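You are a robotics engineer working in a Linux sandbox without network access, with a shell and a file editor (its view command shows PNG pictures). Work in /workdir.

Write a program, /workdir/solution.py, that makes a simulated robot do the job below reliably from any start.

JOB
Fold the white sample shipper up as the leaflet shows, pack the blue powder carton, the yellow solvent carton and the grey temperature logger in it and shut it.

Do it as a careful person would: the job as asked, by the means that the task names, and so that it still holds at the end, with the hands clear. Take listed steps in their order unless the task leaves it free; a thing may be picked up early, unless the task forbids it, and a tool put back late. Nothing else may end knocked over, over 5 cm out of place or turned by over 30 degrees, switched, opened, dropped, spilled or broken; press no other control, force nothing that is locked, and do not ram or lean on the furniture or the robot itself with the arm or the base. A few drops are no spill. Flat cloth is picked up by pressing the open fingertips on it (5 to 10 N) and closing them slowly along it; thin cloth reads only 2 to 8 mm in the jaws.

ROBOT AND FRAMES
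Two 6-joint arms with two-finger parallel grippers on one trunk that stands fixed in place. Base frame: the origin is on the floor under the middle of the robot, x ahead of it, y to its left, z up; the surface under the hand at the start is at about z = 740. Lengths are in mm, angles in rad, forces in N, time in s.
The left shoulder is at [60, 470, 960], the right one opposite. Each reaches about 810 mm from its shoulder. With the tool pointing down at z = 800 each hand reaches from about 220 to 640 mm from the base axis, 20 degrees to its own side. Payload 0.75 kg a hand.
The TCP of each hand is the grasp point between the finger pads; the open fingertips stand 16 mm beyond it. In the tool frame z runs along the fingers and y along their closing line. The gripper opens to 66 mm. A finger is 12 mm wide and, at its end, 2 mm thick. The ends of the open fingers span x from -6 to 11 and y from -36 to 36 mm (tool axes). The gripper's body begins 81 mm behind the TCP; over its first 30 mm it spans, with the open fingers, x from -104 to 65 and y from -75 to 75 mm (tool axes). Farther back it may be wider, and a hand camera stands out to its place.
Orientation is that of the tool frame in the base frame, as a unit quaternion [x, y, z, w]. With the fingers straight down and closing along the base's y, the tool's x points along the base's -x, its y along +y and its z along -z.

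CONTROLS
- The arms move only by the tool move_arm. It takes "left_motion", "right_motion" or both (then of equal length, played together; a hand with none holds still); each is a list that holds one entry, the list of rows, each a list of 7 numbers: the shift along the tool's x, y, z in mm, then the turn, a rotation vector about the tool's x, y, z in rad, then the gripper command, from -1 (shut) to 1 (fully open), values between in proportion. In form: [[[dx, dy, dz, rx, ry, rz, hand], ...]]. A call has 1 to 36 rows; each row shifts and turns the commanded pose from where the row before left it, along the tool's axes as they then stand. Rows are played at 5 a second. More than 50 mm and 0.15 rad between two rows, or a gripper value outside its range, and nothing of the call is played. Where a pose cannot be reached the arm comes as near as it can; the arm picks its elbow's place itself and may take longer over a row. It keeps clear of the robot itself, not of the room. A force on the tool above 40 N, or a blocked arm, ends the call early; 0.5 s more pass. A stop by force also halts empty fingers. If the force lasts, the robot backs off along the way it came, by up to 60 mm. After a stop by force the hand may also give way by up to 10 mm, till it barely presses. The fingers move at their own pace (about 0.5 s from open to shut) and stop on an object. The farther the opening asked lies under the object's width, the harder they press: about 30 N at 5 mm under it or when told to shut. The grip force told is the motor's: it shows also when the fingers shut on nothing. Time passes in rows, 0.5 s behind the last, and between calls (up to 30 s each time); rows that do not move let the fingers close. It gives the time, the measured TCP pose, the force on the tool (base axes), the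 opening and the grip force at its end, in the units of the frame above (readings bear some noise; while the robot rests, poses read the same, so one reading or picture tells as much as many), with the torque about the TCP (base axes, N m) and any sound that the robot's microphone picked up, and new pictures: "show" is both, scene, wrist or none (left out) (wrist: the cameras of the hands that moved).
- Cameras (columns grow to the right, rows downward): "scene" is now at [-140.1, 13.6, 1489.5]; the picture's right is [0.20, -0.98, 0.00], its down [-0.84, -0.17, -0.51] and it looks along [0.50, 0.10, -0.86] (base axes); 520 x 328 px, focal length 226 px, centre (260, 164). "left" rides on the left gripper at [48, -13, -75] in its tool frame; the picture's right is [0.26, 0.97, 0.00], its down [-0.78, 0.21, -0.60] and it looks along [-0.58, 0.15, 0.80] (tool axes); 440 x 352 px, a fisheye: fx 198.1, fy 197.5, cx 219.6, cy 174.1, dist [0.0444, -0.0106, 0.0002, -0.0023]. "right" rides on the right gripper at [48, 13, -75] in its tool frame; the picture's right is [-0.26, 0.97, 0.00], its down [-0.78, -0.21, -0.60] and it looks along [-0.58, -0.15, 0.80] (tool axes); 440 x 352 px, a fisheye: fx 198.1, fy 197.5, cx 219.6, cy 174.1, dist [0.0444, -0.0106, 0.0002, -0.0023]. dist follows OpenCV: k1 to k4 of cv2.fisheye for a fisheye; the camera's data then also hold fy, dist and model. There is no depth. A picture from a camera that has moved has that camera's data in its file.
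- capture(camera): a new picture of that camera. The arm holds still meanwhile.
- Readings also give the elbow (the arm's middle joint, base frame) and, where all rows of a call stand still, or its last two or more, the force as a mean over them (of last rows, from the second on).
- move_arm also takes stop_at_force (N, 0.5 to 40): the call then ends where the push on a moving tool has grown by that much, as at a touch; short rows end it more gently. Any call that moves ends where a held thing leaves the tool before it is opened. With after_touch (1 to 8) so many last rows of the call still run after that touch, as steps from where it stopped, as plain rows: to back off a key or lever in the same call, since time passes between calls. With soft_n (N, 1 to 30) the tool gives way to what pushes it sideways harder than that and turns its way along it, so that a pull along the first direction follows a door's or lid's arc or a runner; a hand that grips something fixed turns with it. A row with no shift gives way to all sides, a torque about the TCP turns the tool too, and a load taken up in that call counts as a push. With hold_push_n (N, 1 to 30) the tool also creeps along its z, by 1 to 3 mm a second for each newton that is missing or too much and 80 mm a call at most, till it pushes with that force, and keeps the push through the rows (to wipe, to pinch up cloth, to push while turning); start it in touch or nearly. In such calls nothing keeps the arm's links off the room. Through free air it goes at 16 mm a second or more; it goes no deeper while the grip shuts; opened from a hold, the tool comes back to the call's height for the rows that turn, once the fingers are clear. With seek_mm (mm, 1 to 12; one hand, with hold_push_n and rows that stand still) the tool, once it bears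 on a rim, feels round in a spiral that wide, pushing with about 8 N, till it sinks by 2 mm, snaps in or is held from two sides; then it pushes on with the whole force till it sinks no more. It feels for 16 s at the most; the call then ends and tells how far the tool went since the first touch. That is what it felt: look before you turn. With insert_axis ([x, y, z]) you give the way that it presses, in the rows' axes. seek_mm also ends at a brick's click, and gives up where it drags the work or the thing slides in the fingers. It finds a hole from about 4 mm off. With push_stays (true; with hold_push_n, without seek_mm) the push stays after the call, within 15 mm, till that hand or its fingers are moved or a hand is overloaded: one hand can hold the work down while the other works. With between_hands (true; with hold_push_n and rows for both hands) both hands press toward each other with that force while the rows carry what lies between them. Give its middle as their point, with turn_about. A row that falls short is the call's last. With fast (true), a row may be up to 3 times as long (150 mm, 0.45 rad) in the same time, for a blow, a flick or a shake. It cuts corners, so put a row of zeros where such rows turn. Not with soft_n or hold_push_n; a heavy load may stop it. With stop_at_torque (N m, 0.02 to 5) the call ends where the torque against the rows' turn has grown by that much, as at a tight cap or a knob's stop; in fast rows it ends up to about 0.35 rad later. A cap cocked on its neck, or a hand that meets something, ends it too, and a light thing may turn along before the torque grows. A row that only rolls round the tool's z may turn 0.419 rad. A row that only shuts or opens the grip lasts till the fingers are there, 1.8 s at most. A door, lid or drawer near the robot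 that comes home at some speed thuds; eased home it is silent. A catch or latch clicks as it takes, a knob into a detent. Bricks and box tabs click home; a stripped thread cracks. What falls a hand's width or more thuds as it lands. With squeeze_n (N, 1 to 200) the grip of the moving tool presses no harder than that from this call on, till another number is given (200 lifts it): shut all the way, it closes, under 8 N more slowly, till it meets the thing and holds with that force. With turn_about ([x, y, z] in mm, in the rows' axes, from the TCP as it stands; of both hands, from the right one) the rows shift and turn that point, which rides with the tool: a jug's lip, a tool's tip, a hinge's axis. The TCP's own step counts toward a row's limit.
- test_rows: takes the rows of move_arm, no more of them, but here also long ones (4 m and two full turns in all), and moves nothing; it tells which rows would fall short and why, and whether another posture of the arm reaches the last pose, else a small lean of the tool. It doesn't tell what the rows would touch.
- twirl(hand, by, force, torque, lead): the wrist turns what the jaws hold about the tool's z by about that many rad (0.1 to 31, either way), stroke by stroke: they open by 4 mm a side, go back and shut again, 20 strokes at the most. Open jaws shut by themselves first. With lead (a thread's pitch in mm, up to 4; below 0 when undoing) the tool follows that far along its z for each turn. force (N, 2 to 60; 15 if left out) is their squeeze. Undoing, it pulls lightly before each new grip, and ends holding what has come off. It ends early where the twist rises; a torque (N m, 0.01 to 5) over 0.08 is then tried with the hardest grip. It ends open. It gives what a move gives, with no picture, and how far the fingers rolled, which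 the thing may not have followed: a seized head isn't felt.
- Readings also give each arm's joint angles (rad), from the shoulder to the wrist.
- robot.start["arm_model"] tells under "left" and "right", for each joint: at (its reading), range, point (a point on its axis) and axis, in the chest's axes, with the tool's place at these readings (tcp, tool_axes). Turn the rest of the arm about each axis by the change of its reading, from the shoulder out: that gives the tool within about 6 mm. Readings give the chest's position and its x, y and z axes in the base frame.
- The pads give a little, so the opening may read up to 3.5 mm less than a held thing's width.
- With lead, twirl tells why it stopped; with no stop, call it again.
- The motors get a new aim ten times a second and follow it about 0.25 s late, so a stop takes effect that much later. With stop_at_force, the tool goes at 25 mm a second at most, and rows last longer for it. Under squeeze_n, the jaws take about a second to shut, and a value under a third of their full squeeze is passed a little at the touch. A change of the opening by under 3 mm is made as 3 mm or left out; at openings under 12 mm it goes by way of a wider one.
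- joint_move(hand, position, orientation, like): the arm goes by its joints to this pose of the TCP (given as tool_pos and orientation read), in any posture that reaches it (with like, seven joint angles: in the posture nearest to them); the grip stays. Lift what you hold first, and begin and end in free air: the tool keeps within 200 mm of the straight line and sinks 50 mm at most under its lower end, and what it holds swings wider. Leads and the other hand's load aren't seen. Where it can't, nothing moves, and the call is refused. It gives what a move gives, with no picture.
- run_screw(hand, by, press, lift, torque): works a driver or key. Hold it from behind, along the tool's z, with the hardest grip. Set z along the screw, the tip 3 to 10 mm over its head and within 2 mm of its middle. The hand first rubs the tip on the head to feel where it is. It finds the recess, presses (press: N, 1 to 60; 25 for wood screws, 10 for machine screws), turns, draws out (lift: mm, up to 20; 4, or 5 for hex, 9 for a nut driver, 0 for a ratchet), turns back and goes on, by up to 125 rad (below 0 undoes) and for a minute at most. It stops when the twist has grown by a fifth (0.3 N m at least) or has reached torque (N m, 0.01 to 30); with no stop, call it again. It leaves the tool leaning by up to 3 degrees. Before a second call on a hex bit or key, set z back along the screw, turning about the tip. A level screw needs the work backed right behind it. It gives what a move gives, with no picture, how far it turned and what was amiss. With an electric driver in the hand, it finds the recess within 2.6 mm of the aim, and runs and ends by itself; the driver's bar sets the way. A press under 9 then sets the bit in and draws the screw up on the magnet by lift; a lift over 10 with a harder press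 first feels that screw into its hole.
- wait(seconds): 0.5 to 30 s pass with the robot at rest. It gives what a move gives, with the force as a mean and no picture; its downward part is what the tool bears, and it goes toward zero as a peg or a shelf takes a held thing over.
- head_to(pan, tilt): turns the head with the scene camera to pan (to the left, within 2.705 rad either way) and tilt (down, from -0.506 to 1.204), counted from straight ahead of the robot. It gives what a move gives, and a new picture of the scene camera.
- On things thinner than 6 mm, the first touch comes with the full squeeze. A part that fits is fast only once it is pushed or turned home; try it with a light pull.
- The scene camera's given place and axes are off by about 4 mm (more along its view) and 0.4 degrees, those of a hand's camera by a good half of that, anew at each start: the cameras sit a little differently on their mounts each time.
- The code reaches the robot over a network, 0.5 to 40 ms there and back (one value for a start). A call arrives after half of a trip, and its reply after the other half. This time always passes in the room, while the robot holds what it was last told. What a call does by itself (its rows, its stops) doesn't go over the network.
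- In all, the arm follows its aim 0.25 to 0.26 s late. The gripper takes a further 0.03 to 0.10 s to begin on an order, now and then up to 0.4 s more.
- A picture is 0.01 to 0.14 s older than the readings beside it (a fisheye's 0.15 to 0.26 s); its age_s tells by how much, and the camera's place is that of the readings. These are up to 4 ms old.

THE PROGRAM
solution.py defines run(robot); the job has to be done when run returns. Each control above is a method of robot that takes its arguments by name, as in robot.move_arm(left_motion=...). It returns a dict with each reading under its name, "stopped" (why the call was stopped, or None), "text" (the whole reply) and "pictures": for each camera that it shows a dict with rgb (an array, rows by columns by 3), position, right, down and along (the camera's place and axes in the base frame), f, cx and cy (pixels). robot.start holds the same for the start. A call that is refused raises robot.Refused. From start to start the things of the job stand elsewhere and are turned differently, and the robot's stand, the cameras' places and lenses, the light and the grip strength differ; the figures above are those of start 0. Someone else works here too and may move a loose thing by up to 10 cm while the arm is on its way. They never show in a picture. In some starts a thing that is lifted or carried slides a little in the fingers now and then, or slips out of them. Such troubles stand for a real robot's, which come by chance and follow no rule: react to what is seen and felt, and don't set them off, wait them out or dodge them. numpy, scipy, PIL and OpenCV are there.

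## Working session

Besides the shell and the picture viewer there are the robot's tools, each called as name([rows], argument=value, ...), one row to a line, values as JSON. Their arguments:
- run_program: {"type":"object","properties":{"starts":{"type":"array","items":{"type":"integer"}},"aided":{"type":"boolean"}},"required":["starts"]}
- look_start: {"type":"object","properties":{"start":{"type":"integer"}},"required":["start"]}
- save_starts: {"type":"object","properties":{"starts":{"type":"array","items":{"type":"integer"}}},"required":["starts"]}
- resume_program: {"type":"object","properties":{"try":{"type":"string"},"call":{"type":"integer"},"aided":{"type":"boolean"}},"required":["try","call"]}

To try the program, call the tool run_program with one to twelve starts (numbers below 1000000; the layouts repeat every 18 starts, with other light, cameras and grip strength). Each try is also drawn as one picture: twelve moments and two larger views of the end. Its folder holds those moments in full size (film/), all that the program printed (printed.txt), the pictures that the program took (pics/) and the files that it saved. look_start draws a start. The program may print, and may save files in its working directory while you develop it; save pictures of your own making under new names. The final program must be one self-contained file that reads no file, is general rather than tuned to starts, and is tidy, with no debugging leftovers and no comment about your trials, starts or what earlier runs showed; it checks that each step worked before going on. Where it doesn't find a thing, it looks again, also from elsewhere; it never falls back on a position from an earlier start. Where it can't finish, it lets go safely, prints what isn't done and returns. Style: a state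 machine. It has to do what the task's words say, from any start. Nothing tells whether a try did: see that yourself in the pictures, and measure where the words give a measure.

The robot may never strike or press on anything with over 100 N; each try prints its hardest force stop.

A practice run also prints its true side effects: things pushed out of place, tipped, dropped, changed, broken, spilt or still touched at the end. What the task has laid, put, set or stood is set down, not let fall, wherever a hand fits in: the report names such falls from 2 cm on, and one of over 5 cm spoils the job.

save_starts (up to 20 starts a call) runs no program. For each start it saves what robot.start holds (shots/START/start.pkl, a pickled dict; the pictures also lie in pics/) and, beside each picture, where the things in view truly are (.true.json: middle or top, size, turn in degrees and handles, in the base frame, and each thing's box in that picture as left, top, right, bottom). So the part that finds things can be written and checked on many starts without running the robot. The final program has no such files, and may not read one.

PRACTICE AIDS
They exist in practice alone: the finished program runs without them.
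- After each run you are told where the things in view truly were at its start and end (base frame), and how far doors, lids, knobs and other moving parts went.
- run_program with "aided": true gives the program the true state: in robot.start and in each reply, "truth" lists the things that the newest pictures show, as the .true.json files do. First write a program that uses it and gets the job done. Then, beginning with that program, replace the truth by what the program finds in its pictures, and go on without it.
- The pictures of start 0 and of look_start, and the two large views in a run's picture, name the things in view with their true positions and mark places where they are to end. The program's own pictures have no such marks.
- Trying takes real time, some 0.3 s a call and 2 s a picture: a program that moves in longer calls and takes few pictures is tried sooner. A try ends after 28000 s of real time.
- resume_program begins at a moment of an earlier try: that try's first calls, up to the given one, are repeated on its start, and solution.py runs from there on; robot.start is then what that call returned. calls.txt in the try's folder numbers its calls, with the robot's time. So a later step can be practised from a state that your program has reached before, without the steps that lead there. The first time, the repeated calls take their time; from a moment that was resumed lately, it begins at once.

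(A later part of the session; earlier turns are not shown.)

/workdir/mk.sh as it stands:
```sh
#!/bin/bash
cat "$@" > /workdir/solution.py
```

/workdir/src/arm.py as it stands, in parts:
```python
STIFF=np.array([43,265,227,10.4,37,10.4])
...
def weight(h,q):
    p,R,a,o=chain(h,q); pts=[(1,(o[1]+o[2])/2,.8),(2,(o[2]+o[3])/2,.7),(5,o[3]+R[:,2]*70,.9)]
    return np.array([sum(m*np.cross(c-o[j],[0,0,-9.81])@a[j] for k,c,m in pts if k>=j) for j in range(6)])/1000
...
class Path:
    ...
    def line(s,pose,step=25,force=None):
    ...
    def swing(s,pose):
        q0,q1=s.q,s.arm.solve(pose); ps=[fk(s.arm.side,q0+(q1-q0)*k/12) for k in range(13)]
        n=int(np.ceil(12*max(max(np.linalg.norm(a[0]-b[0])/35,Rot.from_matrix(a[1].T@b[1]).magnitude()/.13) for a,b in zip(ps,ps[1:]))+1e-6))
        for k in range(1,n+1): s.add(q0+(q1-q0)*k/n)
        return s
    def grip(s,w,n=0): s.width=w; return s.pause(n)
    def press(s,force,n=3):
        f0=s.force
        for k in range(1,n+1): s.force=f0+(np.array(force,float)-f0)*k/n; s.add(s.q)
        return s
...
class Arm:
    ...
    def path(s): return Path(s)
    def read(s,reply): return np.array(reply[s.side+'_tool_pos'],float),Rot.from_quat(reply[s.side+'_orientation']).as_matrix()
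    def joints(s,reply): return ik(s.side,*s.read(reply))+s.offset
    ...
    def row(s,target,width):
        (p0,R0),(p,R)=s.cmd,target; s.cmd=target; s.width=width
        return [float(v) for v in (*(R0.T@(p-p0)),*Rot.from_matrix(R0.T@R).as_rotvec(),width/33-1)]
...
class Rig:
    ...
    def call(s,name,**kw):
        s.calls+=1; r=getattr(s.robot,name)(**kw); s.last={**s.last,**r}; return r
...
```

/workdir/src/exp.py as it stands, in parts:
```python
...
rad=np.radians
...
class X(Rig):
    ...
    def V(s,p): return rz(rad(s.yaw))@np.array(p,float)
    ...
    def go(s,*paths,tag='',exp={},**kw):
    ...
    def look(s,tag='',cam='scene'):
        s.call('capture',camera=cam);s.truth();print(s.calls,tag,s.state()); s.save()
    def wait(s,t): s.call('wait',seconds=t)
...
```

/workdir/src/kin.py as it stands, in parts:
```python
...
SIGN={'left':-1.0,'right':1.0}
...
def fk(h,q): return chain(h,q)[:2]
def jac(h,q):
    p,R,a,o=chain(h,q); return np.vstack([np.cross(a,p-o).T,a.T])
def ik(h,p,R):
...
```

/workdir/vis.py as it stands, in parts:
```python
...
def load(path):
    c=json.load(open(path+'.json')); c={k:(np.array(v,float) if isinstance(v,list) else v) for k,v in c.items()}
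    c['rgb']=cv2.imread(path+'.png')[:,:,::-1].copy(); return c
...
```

run_program(starts=[2], aided=true)

```text
start 2: the program ran to its end; ended at 78 s after 27 calls; force stops 0; side effects: shipper is still touched; picture: runs/016_start2/film.png
truly, at the start (base frame, mm): white sample shipper middle [431.0, 125.0, 741.0], turned -23.0 degrees; blue powder carton middle [351.0, -355.0, 755.0], turned -36.0 degrees; white sample shipper inside top [432.0, 127.0, 743.0], turned -23.0 degrees; yellow solvent carton middle [403.0, -133.0, 755.0], turned 165.0 degrees; grey temperature logger middle [309.0, -78.0, 749.0], turned -129.0 degrees; white sample shipper left front ear middle [300.0, 91.0, 741.0], turned to -0.0 degrees (shut 90.0, open 0.0); white sample shipper left side middle [332.0, 167.0, 741.0], turned to 0.0 degrees (shut 90.0, open 0.0); white sample shipper front wall middle [400.0, 51.0, 741.0], turned to -0.0 degrees (shut 90.0, open 0.0); white sample shipper wall top middle [390.0, 28.0, 741.0], turned to -0.0 degrees (shut 90.0, open 0.0); white sample shipper inner wall middle [381.0, 5.0, 741.0], turned to 0.0 degrees (shut 90.0, open 0.0); white sample shipper left back ear middle [363.0, 241.0, 741.0], turned to 0.0 degrees (shut 90.0, open 0.0); white sample shipper back wall middle [463.0, 200.0, 741.0], turned to -0.0 degrees (shut 90.0, open 0.0); white sample shipper right front ear middle [499.0, 7.0, 741.0], turned to -0.0 degrees (shut 90.0, open 0.0); white sample shipper right side middle [531.0, 83.0, 741.0], turned to 0.0 degrees (shut 90.0, open 0.0); white sample shipper left lid wing middle [403.0, 310.0, 741.0], turned to 0.0 degrees (shut 90.0, open 0.0); white sample shipper lid middle [492.0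, 269.0, 741.0], turned to -0.0 degrees (shut 90.0, open 0.0)
truly, at the end (base frame, mm): white sample shipper middle [414.0, -19.0, 741.0], turned -28.0 degrees; blue powder carton middle [351.0, -355.0, 755.0], turned -36.0 degrees; white sample shipper inside top [415.0, -18.0, 743.0], turned -28.0 degrees; yellow solvent carton middle [453.0, -346.0, 755.0], turned -180.0 degrees; grey temperature logger middle [450.0, -278.0, 749.0], turned -180.0 degrees; white sample shipper back wall middle [452.0, 52.0, 741.0], turned to 0.2 degrees (shut 90.0, open 0.0); white sample shipper left back ear middle [357.0, 102.0, 742.0], turned to 0.2 degrees (shut 90.0, open 0.0); white sample shipper right side middle [504.0, -67.0, 757.0], turned to 46.8 degrees (shut 90.0, open 0.0); white sample shipper left side middle [319.0, 32.0, 742.0], turned to 0.1 degrees (shut 90.0, open 0.0); white sample shipper right front ear middle [464.0, -140.0, 757.0], turned to 0.0 degrees (shut 90.0, open 0.0); white sample shipper lid middle [488.0, 118.0, 742.0], turned to -0.2 degrees (shut 90.0, open 0.0); white sample shipper front wall middle [376.0, -91.0, 742.0], turned to 0.1 degrees (shut 90.0, open 0.0); white sample shipper right back ear middle [541.0, 4.0, 757.0], turned to 0.1 degrees (shut 90.0, open 0.0); white sample shipper left lid wing middle [403.0, 167.0, 742.0], turned to 0.0 degrees (shut 90.0, open 0.0); white sample shipper wall top middle [364.0, -113.0, 742.0], turned to 0.0 degrees (shut 90.0, open 0.0); white sample shipper left front ear middle [280.0, -42.0, 742.0], turned to 0.0 degrees (shut 90.0, open 0.0)
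truly, parts that move: white sample shipper left front ear turns from 90 (shut) to 0 (open) degrees: -0 at the start, -0 to -0 on the way, 0 at the end; white sample shipper left side turns from 90 (shut) to 0 (open) degrees: 0 at the start, 0 to 0.1 on the way, 0.1 at the end; white sample shipper front wall turns from 90 (shut) to 0 (open) degrees: -0 at the start, -0 to 0.1 on the way, 0.1 at the end; white sample shipper wall top turns from 90 (shut) to 0 (open) degrees: -0 at the start, -0 to -0 on the way, 0 at the end; white sample shipper inner wall turns from 90 (shut) to 0 (open) degrees: 0 at the start, 0 to 0 on the way, 0 at the end; white sample shipper left back ear turns from 90 (shut) to 0 (open) degrees: 0 at the start, 0 to 0.2 on the way, 0.2 at the end; white sample shipper back wall turns from 90 (shut) to 0 (open) degrees: -0 at the start, -0 to 0.2 on the way, 0.2 at the end; white sample shipper right front ear turns from 90 (shut) to 0 (open) degrees: -0 at the start, -0 to -0 on the way, 0 at the end
5   r err[ 0.1  0.1 -0.7] F[-1. -1. -6.] w65.9 
7   r err[-0.1 -0.1  0. ] F[-2. -3. -6.] w65.9 
8   l err[-0.4  1.1 -1.4] F[ 9. -2. 13.] w40.0 | [431. 125.] -23.0  
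9   l err[-0.3  9.  -1. ] F[-8.  9. 14.] w39.2 | [410. -17.] -21.0  
10   l err[-0.5  1.7 -0.6] F[-1.  3. -6.] w40.0 | [408. -17.] -21.0  
11   r err[-1.5 -2.4  1.4] F[-1.  5. 16.] w0.0 | [409. -15.] -21.0  
12   l err[ 7.6  7.8 -0. ] F[-14.   5.  12.] w65.9 | [414. -18.] -23.0  
13   l err[ 7.6 10.5 -1.2] F[-3.  2. -6.] w65.9 | [419. -19.] -26.0  
14   l err[ 1.2 -0.7 -0.3] F[ 5. -2.  2.] w65.9 | [419. -19.] -26.0  
15   l err[ 0.1  0.6 -0.5] F[-11.   6.   2.] w65.9 
16   l err[ 0.8  0.5 -0.3] F[-12.   7.   2.] w65.9 | [419. -19.] -26.0  
17   l err[ 0.3  1.1 -1.4] F[-13.   7.   2.] w65.9 | [419. -19.] -26.0  
18   l err[ 1.7  0.1 -0.9] F[-1.  1. -7.] w65.9 | [419. -19.] -26.0  
19   r err[-0.6 -0.6 -0.9] F[-10. -22.   0.] w0.0 
20   l err[-0.4  3.2 -1.2] F[-4. -4. 15.] w0.0 | [417. -22.] -26.0  
21   r err[-3.6  1.5  3.7] F[23. 13. -4.] w65.9 | [416. -20.] -27.0  
22   r err[-1.7 -0.6  3. ] F[15. 10. -1.] w65.9 | [414. -19.] -28.0  RS=44
23   r err[-0.9 -1.3  0.1] F[ -8. -15.   2.] w65.9 | [414. -19.] -28.0  RS=18
24   r err[0.4 1.  1.8] F[ 9. 19. -6.] w65.9 
25   r err[ 7.5 -0.9  4.3] F[10. 17. -4.] w65.9 | [414. -19.] -28.0  RS=65
26   r err[ 9.6 -0.   7.6] F[10. 13. -0.] w65.9 | [414. -19.] -28.0  RS=96
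27   r err[-0.  -0.4  3.2] F[-2. -3. -7.] w65.9 | [414. -19.] -28.0  RS=47
```

```bash
cd /workdir && cat > e5.py <<'EOF'
def run(robot):
    x=X(robot,'016_start2/s26.pkl');L,R=x.L,x.R
    s=1
    F=lambda a,r,z=0:x.P([s*(86.5+r*np.cos(rad(a))),-30,1.5+z+r*np.sin(rad(a))],-90,(s*10,-12),y=-33)
    def back():
        x.go(R.path().line(F(30,42),8),show='scene')
    x.wait(30);x.look('held')
    back()
    x.wait(20);x.look()
    for top in (105,105,130):
        p=R.path()
        for a in np.linspace(50,top,8): p.line(F(a,36))
        x.go(p,show='scene',tag=top)
        p=R.path()
        for a in np.linspace(top,40,6): p.line(F(a,38))
        x.go(p,show='scene')
EOF
./mk.sh src/kin.py src/arm.py src/box.py src/exp.py e5.py; python3 dry.py
```

```text
29  ['r'] 7 hands (27.0, 'rail', 'f+1') low 95 xmin 378 q3 1.11 q5 0.98 dq 0.02 q6 [-0.6] []
32 105 ['r'] 8 hands (26.7, 'rail', 'f+1') low 101 xmin 374 q3 1.14 q5 0.99 dq 0.04 q6 [-0.5] [('r', -3.9, 'f-1', 'RS')]
33  ['r'] 6 hands (26.9, 'rail', 'f+1') low 98 xmin 373 q3 1.13 q5 0.99 dq 0.02 q6 [-0.6] []
34 105 ['r'] 8 hands (26.7, 'rail', 'f+1') low 101 xmin 374 q3 1.14 q5 0.99 dq 0.02 q6 [-0.5] [('r', -3.9, 'f-1', 'RS')]
35  ['r'] 6 hands (26.9, 'rail', 'f+1') low 98 xmin 373 q3 1.13 q5 0.99 dq 0.02 q6 [-0.6] []
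36 130 ['r'] 8 hands (25.2, 'rail', 'f+1') low 101 xmin 362 q3 1.14 q5 0.96 dq 0.02 q6 [-0.5] [('r', 4.0, 'f-1', 'RS')]
37  ['r'] 6 hands (25.2, 'rail', 'f+1') low 98 xmin 360 q3 1.13 q5 0.96 dq 0.03 q6 [-0.6] []
```

View /workdir/runs/016_start2/film.png

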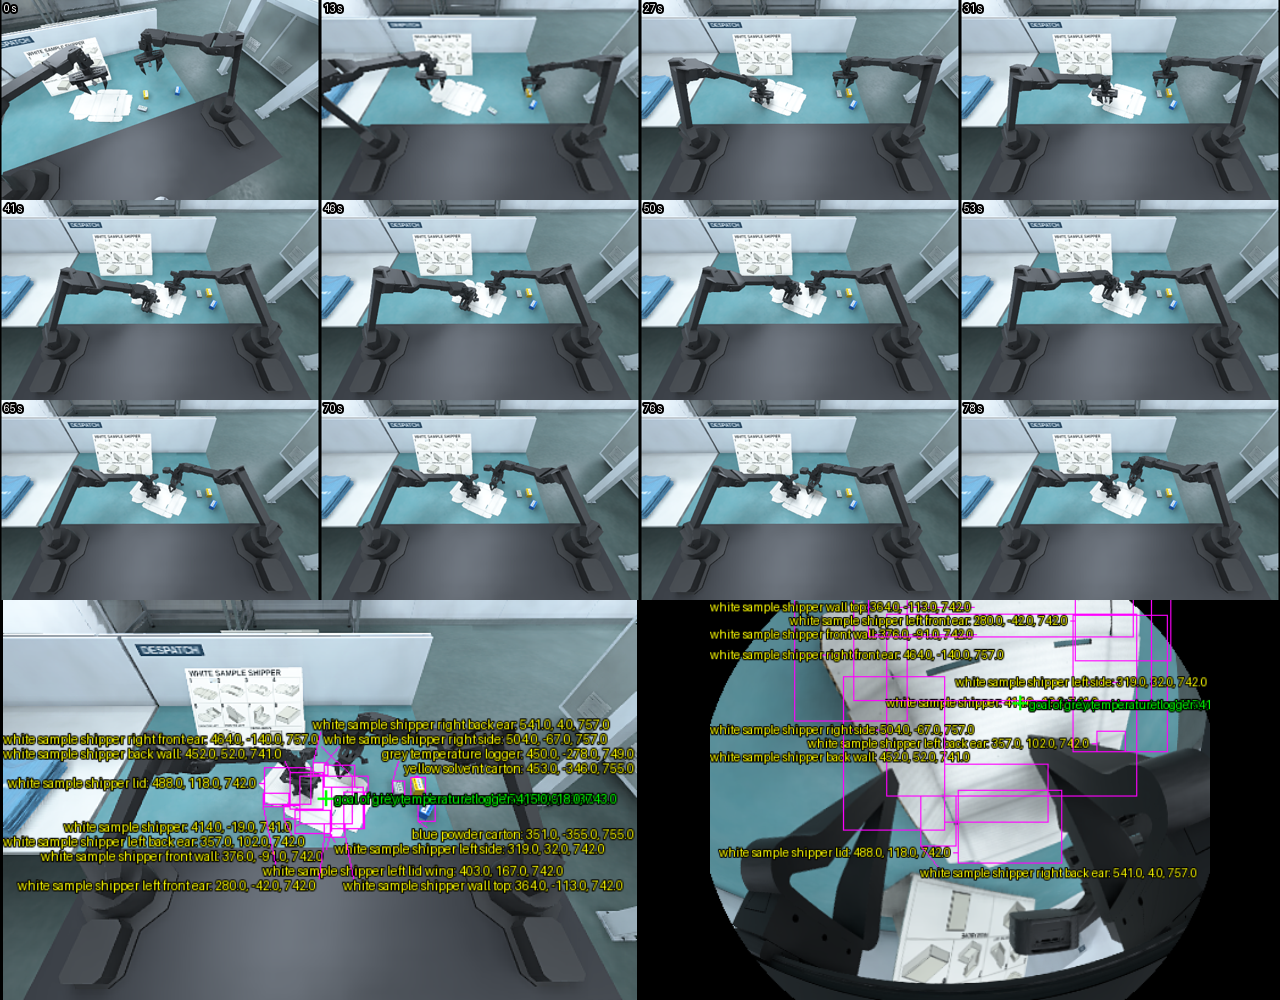

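resume_program(try="016_start2", call=26, aided=true)

```text
start 2: the program ran to its end; ended at 141 s after 11 calls; force stops 0; side effects: shipper is still touched; picture: runs/017_start2/film.png
truly, at the start (base frame, mm): white sample shipper middle [431.0, 125.0, 741.0], turned -23.0 degrees; blue powder carton middle [351.0, -355.0, 755.0], turned -36.0 degrees; white sample shipper inside top [432.0, 127.0, 743.0], turned -23.0 degrees; yellow solvent carton middle [403.0, -133.0, 755.0], turned 165.0 degrees; grey temperature logger middle [309.0, -78.0, 749.0], turned -129.0 degrees; white sample shipper left front ear middle [300.0, 91.0, 741.0], turned to -0.0 degrees (shut 90.0, open 0.0); white sample shipper left side middle [332.0, 167.0, 741.0], turned to 0.0 degrees (shut 90.0, open 0.0); white sample shipper front wall middle [400.0, 51.0, 741.0], turned to -0.0 degrees (shut 90.0, open 0.0); white sample shipper wall top middle [390.0, 28.0, 741.0], turned to -0.0 degrees (shut 90.0, open 0.0); white sample shipper inner wall middle [381.0, 5.0, 741.0], turned to 0.0 degrees (shut 90.0, open 0.0); white sample shipper left back ear middle [363.0, 241.0, 741.0], turned to 0.0 degrees (shut 90.0, open 0.0); white sample shipper back wall middle [463.0, 200.0, 741.0], turned to -0.0 degrees (shut 90.0, open 0.0); white sample shipper right front ear middle [499.0, 7.0, 741.0], turned to -0.0 degrees (shut 90.0, open 0.0); white sample shipper right side middle [531.0, 83.0, 741.0], turned to 0.0 degrees (shut 90.0, open 0.0); white sample shipper left lid wing middle [403.0, 310.0, 741.0], turned to 0.0 degrees (shut 90.0, open 0.0); white sample shipper lid middle [492.0, 269.0, 741.0], turned to -0.0 degrees (shut 90.0, open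 0.0)
truly, at the end (base frame, mm): white sample shipper middle [415.0, -19.0, 741.0], turned -28.0 degrees; blue powder carton middle [351.0, -355.0, 755.0], turned -36.0 degrees; white sample shipper inside top [416.0, -18.0, 743.0], turned -28.0 degrees; yellow solvent carton middle [453.0, -346.0, 755.0], turned -180.0 degrees; grey temperature logger middle [450.0, -278.0, 749.0], turned -180.0 degrees; white sample shipper right side middle [499.0, -65.0, 761.0], turned to 63.0 degrees (shut 90.0, open 0.0); white sample shipper back wall middle [453.0, 52.0, 741.0], turned to 0.2 degrees (shut 90.0, open 0.0); white sample shipper right front ear middle [460.0, -138.0, 761.0], turned to 0.0 degrees (shut 90.0, open 0.0); white sample shipper left back ear middle [358.0, 103.0, 742.0], turned to 0.2 degrees (shut 90.0, open 0.0); white sample shipper left side middle [320.0, 32.0, 742.0], turned to 0.2 degrees (shut 90.0, open 0.0); white sample shipper right back ear middle [537.0, 6.0, 761.0], turned to 0.1 degrees (shut 90.0, open 0.0); white sample shipper front wall middle [376.0, -90.0, 742.0], turned to 0.1 degrees (shut 90.0, open 0.0); white sample shipper lid middle [489.0, 118.0, 742.0], turned to -0.1 degrees (shut 90.0, open 0.0); white sample shipper wall top middle [364.0, -112.0, 742.0], turned to 0.0 degrees (shut 90.0, open 0.0); white sample shipper left lid wing middle [404.0, 167.0, 742.0], turned to 0.0 degrees (shut 90.0, open 0.0); white sample shipper inner wall middle [353.0, -134.0, 742.0], turned to -0.0 degrees (shut 90.0, open 0.0)
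truly, parts that move: white sample shipper left front ear turns from 90 (shut) to 0 (open) degrees: -0 at the start, -0 to -0 on the way, 0 at the end; white sample shipper left side turns from 90 (shut) to 0 (open) degrees: 0 at the start, 0 to 0.2 on the way, 0.2 at the end; white sample shipper front wall turns from 90 (shut) to 0 (open) degrees: -0 at the start, -0 to 0.1 on the way, 0.1 at the end; white sample shipper wall top turns from 90 (shut) to 0 (open) degrees: -0 at the start, -0 to -0 on the way, 0 at the end; white sample shipper inner wall turns from 90 (shut) to 0 (open) degrees: 0 at the start, 0 to 0 on the way, -0 at the end; white sample shipper left back ear turns from 90 (shut) to 0 (open) degrees: 0 at the start, 0 to 0.2 on the way, 0.2 at the end; white sample shipper back wall turns from 90 (shut) to 0 (open) degrees: -0 at the start, -0 to 0.2 on the way, 0.2 at the end; white sample shipper right front ear turns from 90 (shut) to 0 (open) degrees: -0 at the start, -0 to -0 on the way, 0 at the end
28 held | [414. -19.] -28.0  RS=101
29   r err[-0.9 -1.3 -0.7] F[ -8. -16.   2.] w65.9 | [414. -19.] -28.0  RS=59
31  | [415. -19.] -28.0  RS=59
32 105  r err[ 4.4 -0.2  2.2] F[ 9. 18. -5.] w65.9 | [415. -19.] -28.0  RS=100
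33   r err[-0.6 -1.4  0.4] F[ -8. -17.   1.] w65.9 | [415. -19.] -28.0  RS=59
34 105  r err[4.9 0.6 2.9] F[ 8. 16. -3.] w65.9 | [415. -19.] -28.0  RS=99
35   r err[-1.2 -1.9 -0.7] F[ -7. -16.   2.] w65.9 | [415. -19.] -28.0  RS=59
36 130  r err[7.3 0.6 5.2] F[ 7. 12. -0.] w65.9 | [415. -19.] -28.0  RS=119
37   r err[-0.8 -0.9 -0.6] F[ -7. -16.   2.] w65.9 | [415. -19.] -28.0  RS=63
```

```bash
cd /workdir && cat > e5.py <<'EOF'
def run(robot):
    x=X(robot,'017_start2/s37.pkl');L,R=x.L,x.R
    s=1
    F=lambda a,r,z=0:x.P([s*(86.5+r*np.cos(rad(a))),-30,1.5+z+r*np.sin(rad(a))],-90,(s*10,-14),y=-13)
    x.go(R.path().grip(26).line(F(40,38)))
    for top,t in ((130,2),(130,10),(130,30),(155,0),(155,3),(155,10),(172,0),(172,10)):
        p=R.path()
        for a in np.linspace(60,top,8): p.line(F(a,34))
        p.press(x.V([-np.sin(rad(top)),0,np.cos(rad(top))]),1)
        x.go(p,show='scene',tag=(top,t))
        if t: x.wait(t);x.look()
        p=R.path().press([0,0,0],1)
        for a in np.linspace(top,50,6): p.line(F(a,38))
        x.go(p,show='scene')
EOF
./mk.sh src/kin.py src/arm.py src/box.py src/exp.py e5.py; python3 dry.py | tail -4
```

```text
61 (172, 0) ['r'] 9 hands (25.4, 'd405', 'd405') low 72 xmin 369 q3 1.14 q5 0.87 dq 0.03 q6 [-0.5] []
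62  ['r'] 7 hands (25.3, 'd405', 'd405') low 72 xmin 366 q3 1.12 q5 0.86 dq 0.04 q6 [-0.6] [('r', 4.8, 'f-1', 'RS')]
63 (172, 10) ['r'] 9 hands (25.4, 'd405', 'd405') low 72 xmin 369 q3 1.14 q5 0.87 dq 0.03 q6 [-0.5] []
66  ['r'] 7 hands (25.3, 'd405', 'd405') low 72 xmin 366 q3 1.12 q5 0.86 dq 0.04 q6 [-0.6] [('r', 4.8, 'f-1', 'RS')]
```

resume_program(try="017_start2", call=37, aided=true)

```text
start 2: the program ran to its end; ended at 245 s after 29 calls; force stops 0; side effects: shipper is still touched; shipper right side is still touched; picture: runs/018_start2/film.png
truly, at the start (base frame, mm): white sample shipper middle [431.0, 125.0, 741.0], turned -23.0 degrees; blue powder carton middle [351.0, -355.0, 755.0], turned -36.0 degrees; white sample shipper inside top [432.0, 127.0, 743.0], turned -23.0 degrees; yellow solvent carton middle [403.0, -133.0, 755.0], turned 165.0 degrees; grey temperature logger middle [309.0, -78.0, 749.0], turned -129.0 degrees; white sample shipper left front ear middle [300.0, 91.0, 741.0], turned to -0.0 degrees (shut 90.0, open 0.0); white sample shipper left side middle [332.0, 167.0, 741.0], turned to 0.0 degrees (shut 90.0, open 0.0); white sample shipper front wall middle [400.0, 51.0, 741.0], turned to -0.0 degrees (shut 90.0, open 0.0); white sample shipper wall top middle [390.0, 28.0, 741.0], turned to -0.0 degrees (shut 90.0, open 0.0); white sample shipper inner wall middle [381.0, 5.0, 741.0], turned to 0.0 degrees (shut 90.0, open 0.0); white sample shipper left back ear middle [363.0, 241.0, 741.0], turned to 0.0 degrees (shut 90.0, open 0.0); white sample shipper back wall middle [463.0, 200.0, 741.0], turned to -0.0 degrees (shut 90.0, open 0.0); white sample shipper right front ear middle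 [499.0, 7.0, 741.0], turned to -0.0 degrees (shut 90.0, open 0.0); white sample shipper right side middle [531.0, 83.0, 741.0], turned to 0.0 degrees (shut 90.0, open 0.0); white sample shipper left lid wing middle [403.0, 310.0, 741.0], turned to 0.0 degrees (shut 90.0, open 0.0); white sample shipper lid middle [492.0, 269.0, 741.0], turned to -0.0 degrees (shut 90.0, open 0.0)
truly, at the end (base frame, mm): white sample shipper middle [415.0, -19.0, 741.0], turned -29.0 degrees; blue powder carton middle [351.0, -355.0, 755.0], turned -36.0 degrees; white sample shipper inside top [416.0, -17.0, 743.0], turned -29.0 degrees; yellow solvent carton middle [453.0, -346.0, 755.0], turned -180.0 degrees; grey temperature logger middle [450.0, -278.0, 749.0], turned -180.0 degrees; white sample shipper right side middle [492.0, -61.0, 763.0], turned to 87.7 degrees (shut 90.0, open 0.0); white sample shipper back wall middle [454.0, 52.0, 741.0], turned to 0.2 degrees (shut 90.0, open 0.0); white sample shipper right front ear middle [463.0, -137.0, 763.0], turned to -26.0 degrees (shut 90.0, open 0.0); white sample shipper left back ear middle [359.0, 104.0, 742.0], turned to 0.2 degrees (shut 90.0, open 0.0); white sample shipper left side middle [320.0, 34.0, 742.0], turned to 0.2 degrees (shut 90.0, open 0.0); white sample shipper right back ear middle [538.0, 2.0, 762.0], turned to -26.1 degrees (shut 90.0, open 0.0); white sample shipper lid middle [491.0, 118.0, 742.0], turned to -0.2 degrees (shut 90.0, open 0.0); white sample shipper front wall middle [376.0, -89.0, 742.0], turned to 0.0 degrees (shut 90.0, open 0.0); white sample shipper left lid wing middle [406.0, 168.0, 742.0], turned to 0.0 degrees (shut 90.0, open 0.0); white sample shipper wall top middle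 [364.0, -111.0, 742.0], turned to -0.0 degrees (shut 90.0, open 0.0); white sample shipper inner wall middle [352.0, -132.0, 742.0], turned to -0.0 degrees (shut 90.0, open 0.0)
truly, parts that move: white sample shipper left front ear turns from 90 (shut) to 0 (open) degrees: -0 at the start, -0 to -0 on the way, -0 at the end; white sample shipper left side turns from 90 (shut) to 0 (open) degrees: 0 at the start, 0 to 0.2 on the way, 0.2 at the end; white sample shipper front wall turns from 90 (shut) to 0 (open) degrees: -0 at the start, -0 to 0.1 on the way, 0 at the end; white sample shipper wall top turns from 90 (shut) to 0 (open) degrees: -0 at the start, -0 to -0 on the way, -0 at the end; white sample shipper inner wall turns from 90 (shut) to 0 (open) degrees: 0 at the start, 0 to 0 on the way, -0 at the end; white sample shipper left back ear turns from 90 (shut) to 0 (open) degrees: 0 at the start, 0 to 0.2 on the way, 0.2 at the end; white sample shipper back wall turns from 90 (shut) to 0 (open) degrees: -0 at the start, -0 to 0.2 on the way, 0.2 at the end; white sample shipper right front ear turns from 90 (shut) to 0 (open) degrees: -0 at the start, -55.9 to -0 on the way, -26 at the end
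38   r err[-1.3 -0.5 -0. ] F[ -7. -15.   4.] w25.9 
39 (130, 2)  r err[2.7 0.5 5. ] F[ 7. 10. -3.] w26.3 | [415. -19.] -28.0  RS=127
41  | [415. -19.] -28.0  RS=127
42   r err[-1.  -0.1 -0.2] F[ -7. -16.   1.] w25.9 | [415. -19.] -28.0  RS=72
43 (130, 10)  r err[1.3 0.3 4.7] F[ 9. 14. -3.] w26.3 | [415. -19.] -28.0  RS=129
45  | [415. -19.] -29.0  RS=129
46   r err[ 0.1 -0.1 -0.1] F[ -8. -16.   2.] w25.9 | [415. -19.] -29.0  RS=76
47 (130, 30)  r err[1.1 0.4 2.1] F[ 8. 16. -3.] w26.3 | [415. -19.] -29.0  RS=132
49  | [415. -19.] -29.0  RS=132
50   r err[-0.3 -0.1 -0.2] F[ -8. -16.   2.] w25.9 | [415. -19.] -29.0  RS=79
51 (155, 0)  r err[8.2 2.4 8.9] F[ 8.  5. 13.] w25.9 | [415. -19.] -29.0  RFE=-8 RS=140 RBE=-8
52   r err[ 0.6 -0.2 -2.7] F[ -8. -15.   0.] w25.9 | [415. -19.] -29.0  RFE=-1 RS=81 RBE=-1
53 (155, 3)  r err[9.3 2.  8.1] F[ 9.  7. 11.] w26.3 | [415. -19.] -29.0  RFE=-9 RS=140 RBE=-9
55  | [415. -19.] -29.0  RFE=-17 RS=142 RBE=-17
56   r err[-0.6 -0.6 -1. ] F[ -8. -16.   2.] w25.9 | [415. -19.] -29.0  RFE=-3 RS=84 RBE=-3
57 (155, 10)  r err[7.6 0.8 8.7] F[ 8.  4. 11.] w26.3 | [415. -19.] -29.0  RFE=-12 RS=141 RBE=-12
59  | [415. -19.] -29.0  RFE=-24 RS=144 RBE=-24
60   r err[-0.2 -0.3 -0.7] F[ -7. -16.   2.] w25.9 | [415. -19.] -29.0  RFE=-10 RS=86 RBE=-10
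61 (172, 0)  r err[10.9  3.1 15.5] F[ 1. -7. 16.] w25.9 | [415. -19.] -29.0  RFE=-22 RS=144 RBE=-22
62   r err[-1.1 -2.3 -0.9] F[ -8. -16.   2.] w25.9 | [415. -19.] -29.0  RFE=-10 RS=86 RBE=-10
63 (172, 10)  r err[11.1  3.  15.2] F[ 6.  2. 16.] w25.5 | [415. -19.] -29.0  RFE=-23 RS=145 RBE=-23
65  | [415. -19.] -29.0  RFE=-56 RS=154 RBE=-56
66   r err[-0.3 -0.7  0.4] F[ -7. -16.   2.] w25.9 | [415. -19.] -29.0  RFE=-26 RS=88 RBE=-26
```

```bash
cd /workdir
ls runs/016_start2/pics | grep png | tr '\n' ' '; cat > mont.py <<'EOF'
import sys,cv2,numpy as np
d=sys.argv[1];k=float(sys.argv[2]);n=int(sys.argv[3]);ims=[]
for f in sys.argv[4:]:
    im=cv2.imread(f'runs/{d}/pics/{f}.png')
    if 'scene' in f: im=cv2.resize(im[80:230,165:352],(440,352),interpolation=cv2.INTER_CUBIC)
    else: im=im[::-1,::-1]
    im=cv2.resize((255*(im/255.)**.8).astype(np.uint8),None,fx=k,fy=k,interpolation=cv2.INTER_CUBIC);cv2.putText(im,f,(3,14),0,.5,(0,255,255),1);ims.append(im)
while len(ims)%n: ims.append(ims[0]*0)
cv2.imwrite('tmp/a.png',np.vstack([np.hstack(ims[i:i+n]) for i in range(0,len(ims),n)]))
EOF
python3 mont.py 016_start2 1.3 2 012_left 013_left 021_right 022_right
```

```text
000_left.png 000_right.png 000_scene.png 003_scene.png 010_scene.png 011_scene.png 012_scene.png 013_scene.png 014_left.png 014_scene.png 015_left.png 015_scene.png 016_left.png 016_scene.png 018_left.png 018_scene.png 019_left.png 019_scene.png 020_left.png 020_scene.png 022_scene.png 023_right.png 023_scene.png 024_right.png 024_scene.png 025_right.png 025_scene.png 027_right.png 027_scene.png 028_right.png 028_scene.png 029_right.png 029_scene.png [ WARN:0@0.013] global loadsave.cpp:275 findDecoder imread_('runs/016_start2/pics/012_left.png'): can't open/read file: check file path/integrity
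Traceback (most recent call last):
  File "/workdir/mont.py", line 6, in <module>
    else: im=im[::-1,::-1]
             ~~^^^^^^^^^^^
TypeError: 'NoneType' object is not subscriptable
```

View /workdir/tmp/a.png

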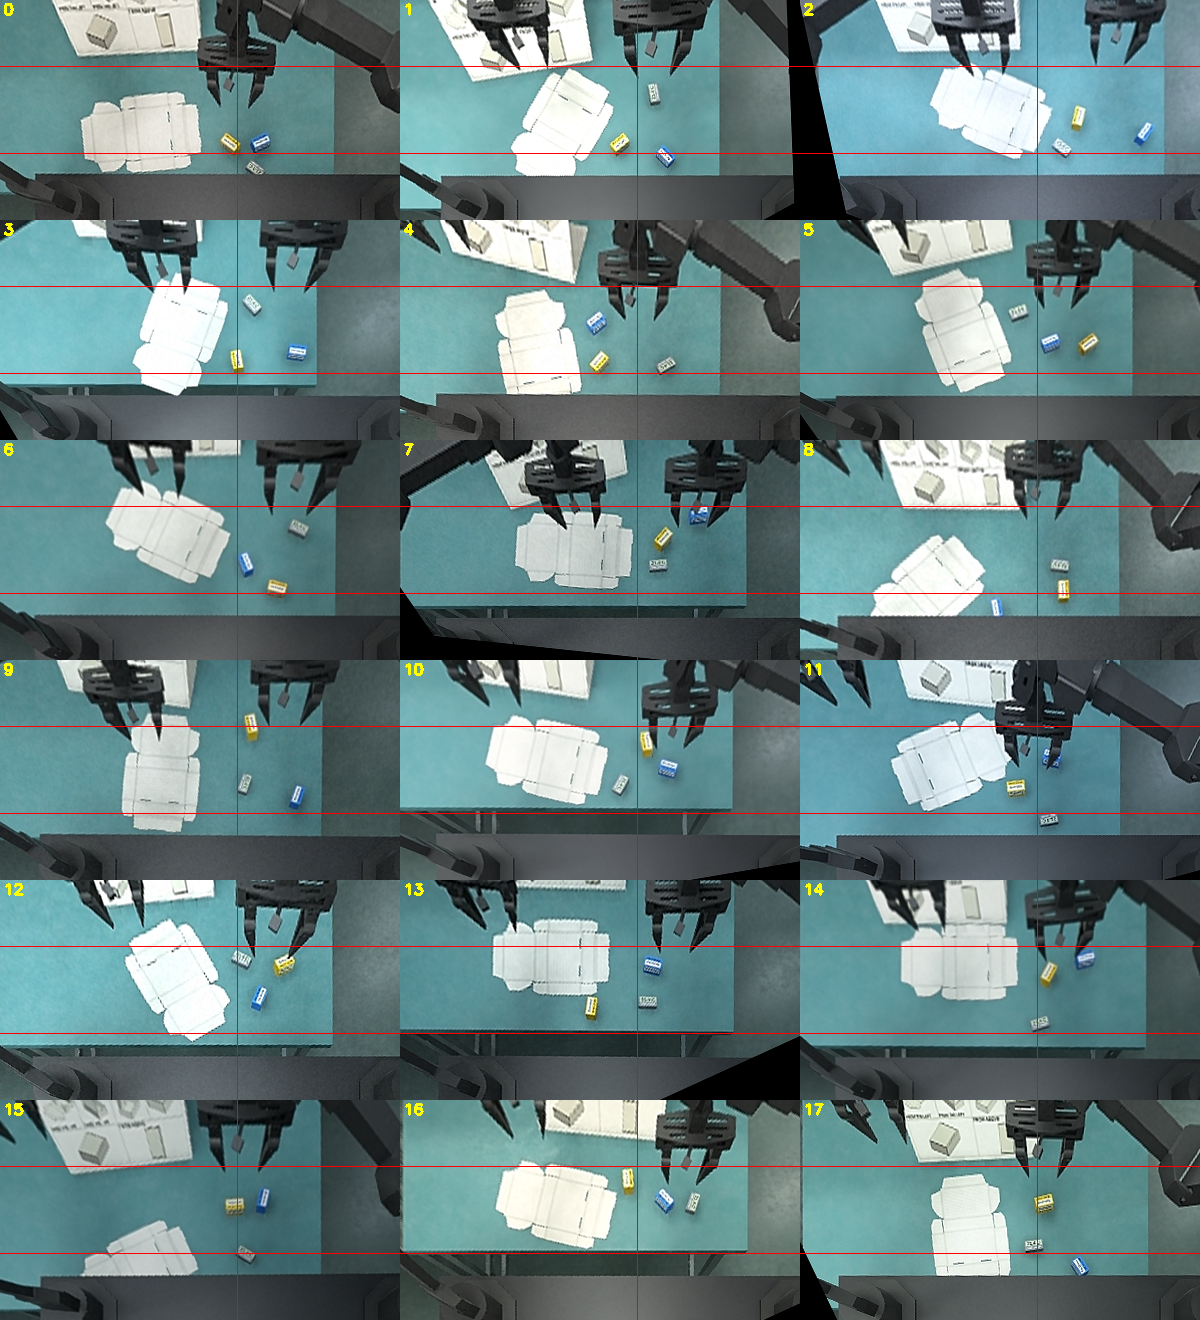

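```bash
cd /workdir && python3 mont.py 016_start2 1.2 2 014_left 015_left 023_right 024_right
```

```text
(no output)
```

View /workdir/tmp/a.png

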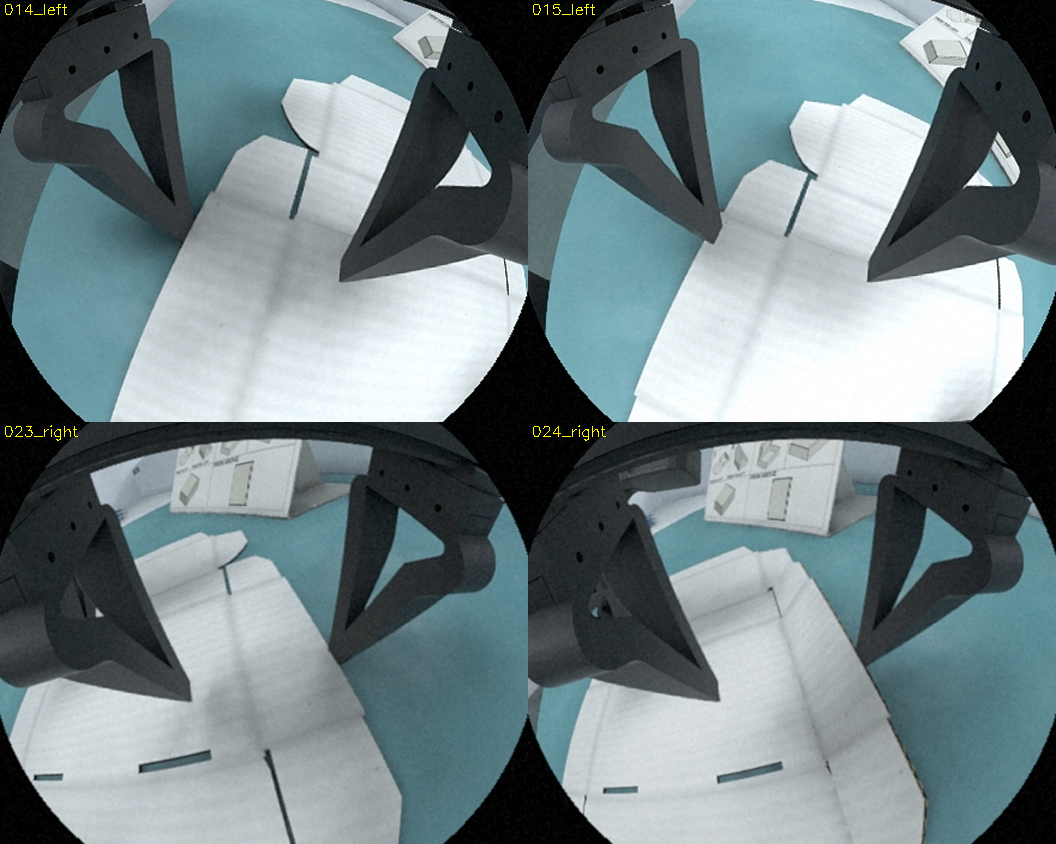

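```bash
cd /workdir && cat > tmp/stiff.py <<'EOF'
import sys,pickle,glob;sys.path[:0]=['.','src']
exec(open('src/kin.py').read()+open('src/arm.py').read())
np.set_printoptions(precision=2,suppress=True,linewidth=200)
D=[]
for f in glob.glob('runs/01[34678]*/s*.pkl'):
    st=pickle.load(open(f,'rb'));r=st['last']
    for h in SIGN:
        a=st['arms'][h];q=joints(r,h);qc=ik(h,*a['cmd'])
        J=jac(h,q);J[:3]/=1000
        t=J.T@np.r_[r[h+'_contact_force'],r[h+'_wrist_torque']]
        D.append((q-qc,t,weight(h,q)))
D=np.array(D)
for j in range(6):
    e,t,g=D[:,0,j],D[:,1,j],D[:,2,j];ok=abs(e)<.5
    A=np.c_[t,g,np.ones(len(t))][ok];c=np.linalg.lstsq(A,e[ok],rcond=None)[0]
    print(j,'kp',round(1/c[0],1),'sag deg/Nm',np.degrees(c[1:]),'res deg',np.degrees((A@c-e[ok]).std()).round(2),'trange',t.min().round(2),t.max().round(2))
EOF
python3 tmp/stiff.py
```

```text
0 kp 172.0 sag deg/Nm [ 0.   -0.07] res deg 0.21 trange -9.47 2.59
1 kp 268.2 sag deg/Nm [-0.07  1.72] res deg 0.68 trange -10.66 4.17
2 kp 345.0 sag deg/Nm [ 0.21 -0.5 ] res deg 0.34 trange -7.66 6.71
3 kp 75.1 sag deg/Nm [1.61 0.14] res deg 0.25 trange -2.53 1.7
4 kp 2447.6 sag deg/Nm [-0.03  0.11] res deg 0.41 trange -4.76 4.7
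5 kp 21.7 sag deg/Nm [ 0.   -0.03] res deg 0.34 trange -0.18 0.84
```

```bash
cd /workdir && cat >> tmp/stiff.py <<'EOF'
import cv2
im=np.full((600,1200,3),255,np.uint8)
for j in range(6):
    e,t=np.degrees(D[:,0,j]),D[:,1,j];ox,oy=200+400*(j%3),150+300*(j//3);se=np.percentile(abs(e),97)*1.2;st=np.percentile(abs(t),97)*1.2
    cv2.line(im,(ox-190,oy),(ox+190,oy),(0,0,0));cv2.line(im,(ox,oy-140),(ox,oy+140),(0,0,0))
    for a,b in zip(e,t): cv2.circle(im,(int(ox+a/se*190),int(oy-b/st*140)),2,(255,0,0),-1)
    k=STIFF[j]*np.radians(se)/st*140;cv2.line(im,(ox-190,int(oy+k)),(ox+190,int(oy-k)),(0,0,255))
    cv2.putText(im,f'j{j} +-{se:.1f}deg +-{st:.2f}Nm',(ox-190,oy-125),0,.5,(0,0,0))
cv2.imwrite('tmp/a.png',im)
EOF
python3 tmp/stiff.py >/dev/null
```

```text
(no output)
```

View /workdir/tmp/a.png

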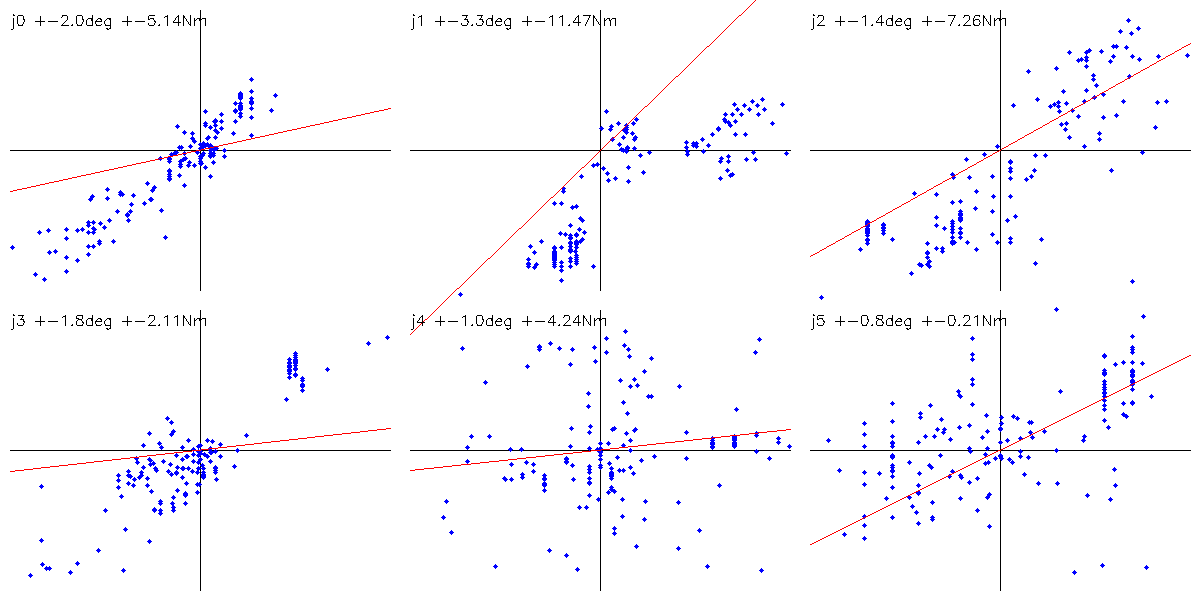

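```bash
cd /workdir && cat > e6.py <<'EOF'
def run(robot):
    x=X(robot);L,R=x.L,x.R;x.o=np.array([0,0,740.]);x.yaw=0
    def rec(h,tag):
        x.log.append((h,tag,x.arms[h].cmd,{k:v for k,v in x.last.items() if k not in('pictures','truth')}))
    def cmd(h,p,Rm,tag):
        a=x.arms[h];x.call('move_arm',**{h+'_motion':[[a.row((p,Rm),0)]+[[0,0,0,0,0,0,-1]]*3]});rec(h,tag)
    for h,pos,head,lean in (('right',[500,-250,0],180,(0,0)),('right',[480,-200,0],120,(10,-25)),('left',[330,400,0],180,(0,0))):
        a=x.arms[h];H=lambda z:x.P(np.array(pos)+[0,0,z],head,lean)
        x.go(a.path().grip(0).swing(H(60)).line(H(12)).line(H(4),4));rec(h,'free')
        p,Rm=a.cmd
        for z in (4,8,12,16,20,24):
            cmd(h,p-[0,0,z],Rm,'z')
            if x.last[h+'_contact_force'][2]>19: break
        p=a.cmd[0];q0=ik(h,p,Rm)
        for j,amp in ((0,.7),(3,1.5),(4,1),(2,.5),(5,2)):
            for k in (.5,1,0,-.5,-1,0):
                q=q0.copy();q[j]+=rad(amp*k);cmd(h,*fk(h,q),f'j{j}')
        x.go(a.path().line(H(80)))
    pickle.dump(x.log,open('log.pkl','wb'))
EOF
./mk.sh src/kin.py src/arm.py src/box.py src/exp.py e6.py
```

```text
(no output)
```

run_program(starts=[2], aided=true)

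```text
start 2: the program ran to its end; ended at 146 s after 106 calls; force stops 1, the hardest at 46 N; side effects: none; picture: runs/019_start2/film.png
truly, at the start (base frame, mm): white sample shipper middle [431.0, 125.0, 741.0], turned -23.0 degrees; blue powder carton middle [351.0, -355.0, 755.0], turned -36.0 degrees; white sample shipper inside top [432.0, 127.0, 743.0], turned -23.0 degrees; yellow solvent carton middle [403.0, -133.0, 755.0], turned 165.0 degrees; grey temperature logger middle [309.0, -78.0, 749.0], turned -129.0 degrees; white sample shipper left front ear middle [300.0, 91.0, 741.0], turned to -0.0 degrees (shut 90.0, open 0.0); white sample shipper left side middle [332.0, 167.0, 741.0], turned to 0.0 degrees (shut 90.0, open 0.0); white sample shipper front wall middle [400.0, 51.0, 741.0], turned to -0.0 degrees (shut 90.0, open 0.0); white sample shipper wall top middle [390.0, 28.0, 741.0], turned to -0.0 degrees (shut 90.0, open 0.0); white sample shipper inner wall middle [381.0, 5.0, 741.0], turned to 0.0 degrees (shut 90.0, open 0.0); white sample shipper left back ear middle [363.0, 241.0, 741.0], turned to 0.0 degrees (shut 90.0, open 0.0); white sample shipper back wall middle [463.0, 200.0, 741.0], turned to -0.0 degrees (shut 90.0, open 0.0); white sample shipper right front ear middle [499.0, 7.0, 741.0], turned to -0.0 degrees (shut 90.0, open 0.0); white sample shipper right side middle [531.0, 83.0, 741.0], turned to 0.0 degrees (shut 90.0, open 0.0); white sample shipper left lid wing middle [403.0, 310.0, 741.0], turned to 0.0 degrees (shut 90.0, open 0.0); white sample shipper lid middle [492.0, 269.0, 741.0], turned to -0.0 degrees (shut 90.0, open 0.0)
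truly, at the end (base frame, mm): white sample shipper middle [431.0, 125.0, 741.0], turned -23.0 degrees; blue powder carton middle [351.0, -355.0, 755.0], turned -36.0 degrees; white sample shipper inside top [432.0, 127.0, 743.0], turned -23.0 degrees; yellow solvent carton middle [403.0, -133.0, 755.0], turned 165.0 degrees; grey temperature logger middle [309.0, -78.0, 749.0], turned -129.0 degrees; white sample shipper left lid wing middle [403.0, 310.0, 741.0], turned to 0.0 degrees (shut 90.0, open 0.0); white sample shipper left back ear middle [363.0, 241.0, 741.0], turned to 0.0 degrees (shut 90.0, open 0.0); white sample shipper lid flap middle [520.0, 335.0, 741.0], turned to 0.0 degrees (shut 90.0, open 0.0); white sample shipper lid middle [492.0, 269.0, 741.0], turned to -0.0 degrees (shut 90.0, open 0.0); white sample shipper right front ear middle [499.0, 7.0, 741.0], turned to -0.0 degrees (shut 90.0, open 0.0); white sample shipper inner wall middle [381.0, 5.0, 741.0], turned to 0.0 degrees (shut 90.0, open 0.0); white sample shipper left side middle [332.0, 167.0, 741.0], turned to 0.0 degrees (shut 90.0, open 0.0); white sample shipper back wall middle [463.0, 200.0, 741.0], turned to -0.0 degrees (shut 90.0, open 0.0); white sample shipper wall top middle [390.0, 28.0, 741.0], turned to -0.0 degrees (shut 90.0, open 0.0); white sample shipper front wall middle [400.0, 51.0, 741.0], turned to -0.0 degrees (shut 90.0, open 0.0); white sample shipper right side middle [531.0, 83.0, 741.0], turned to 0.0 degrees (shut 90.0, open 0.0)
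truly, parts that move: white sample shipper left front ear turns from 90 (shut) to 0 (open) degrees: -0 at the start, -0 to -0 on the way, -0 at the end; white sample shipper left side turns from 90 (shut) to 0 (open) degrees: 0 at the start, 0 to 0 on the way, 0 at the end; white sample shipper front wall turns from 90 (shut) to 0 (open) degrees: -0 at the start, -0 to -0 on the way, -0 at the end; white sample shipper wall top turns from 90 (shut) to 0 (open) degrees: -0 at the start, -0 to -0 on the way, -0 at the end; white sample shipper inner wall turns from 90 (shut) to 0 (open) degrees: 0 at the start, 0 to 0 on the way, 0 at the end; white sample shipper left back ear turns from 90 (shut) to 0 (open) degrees: 0 at the start, 0 to 0 on the way, 0 at the end; white sample shipper back wall turns from 90 (shut) to 0 (open) degrees: -0 at the start, -0 to -0 on the way, -0 at the end; white sample shipper right front ear turns from 90 (shut) to 0 (open) degrees: -0 at the start, -0 to -0 on the way, -0 at the end
3   r err[-0.8 -2.4  0. ] F[1. 2. 4.] w0.0 
37   r err[-0.7 -1.4 -0.4] F[-3. -0. -6.] w0.0 
38   r err[ 1.  -0.7  1.6] F[-14.  -6.   8.] w0.0 
71   r err[ 0.2 -0.7 -0.9] F[-2. -2. -7.] w0.0 
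72   l err[0.6 0.7 0. ] F[ 3. -1.  5.] w0.0 
106   l err[4.2 4.3 9.4] F[-0. -0. -7.] w0.0 stops so far: 1, the hardest at 46 N
```

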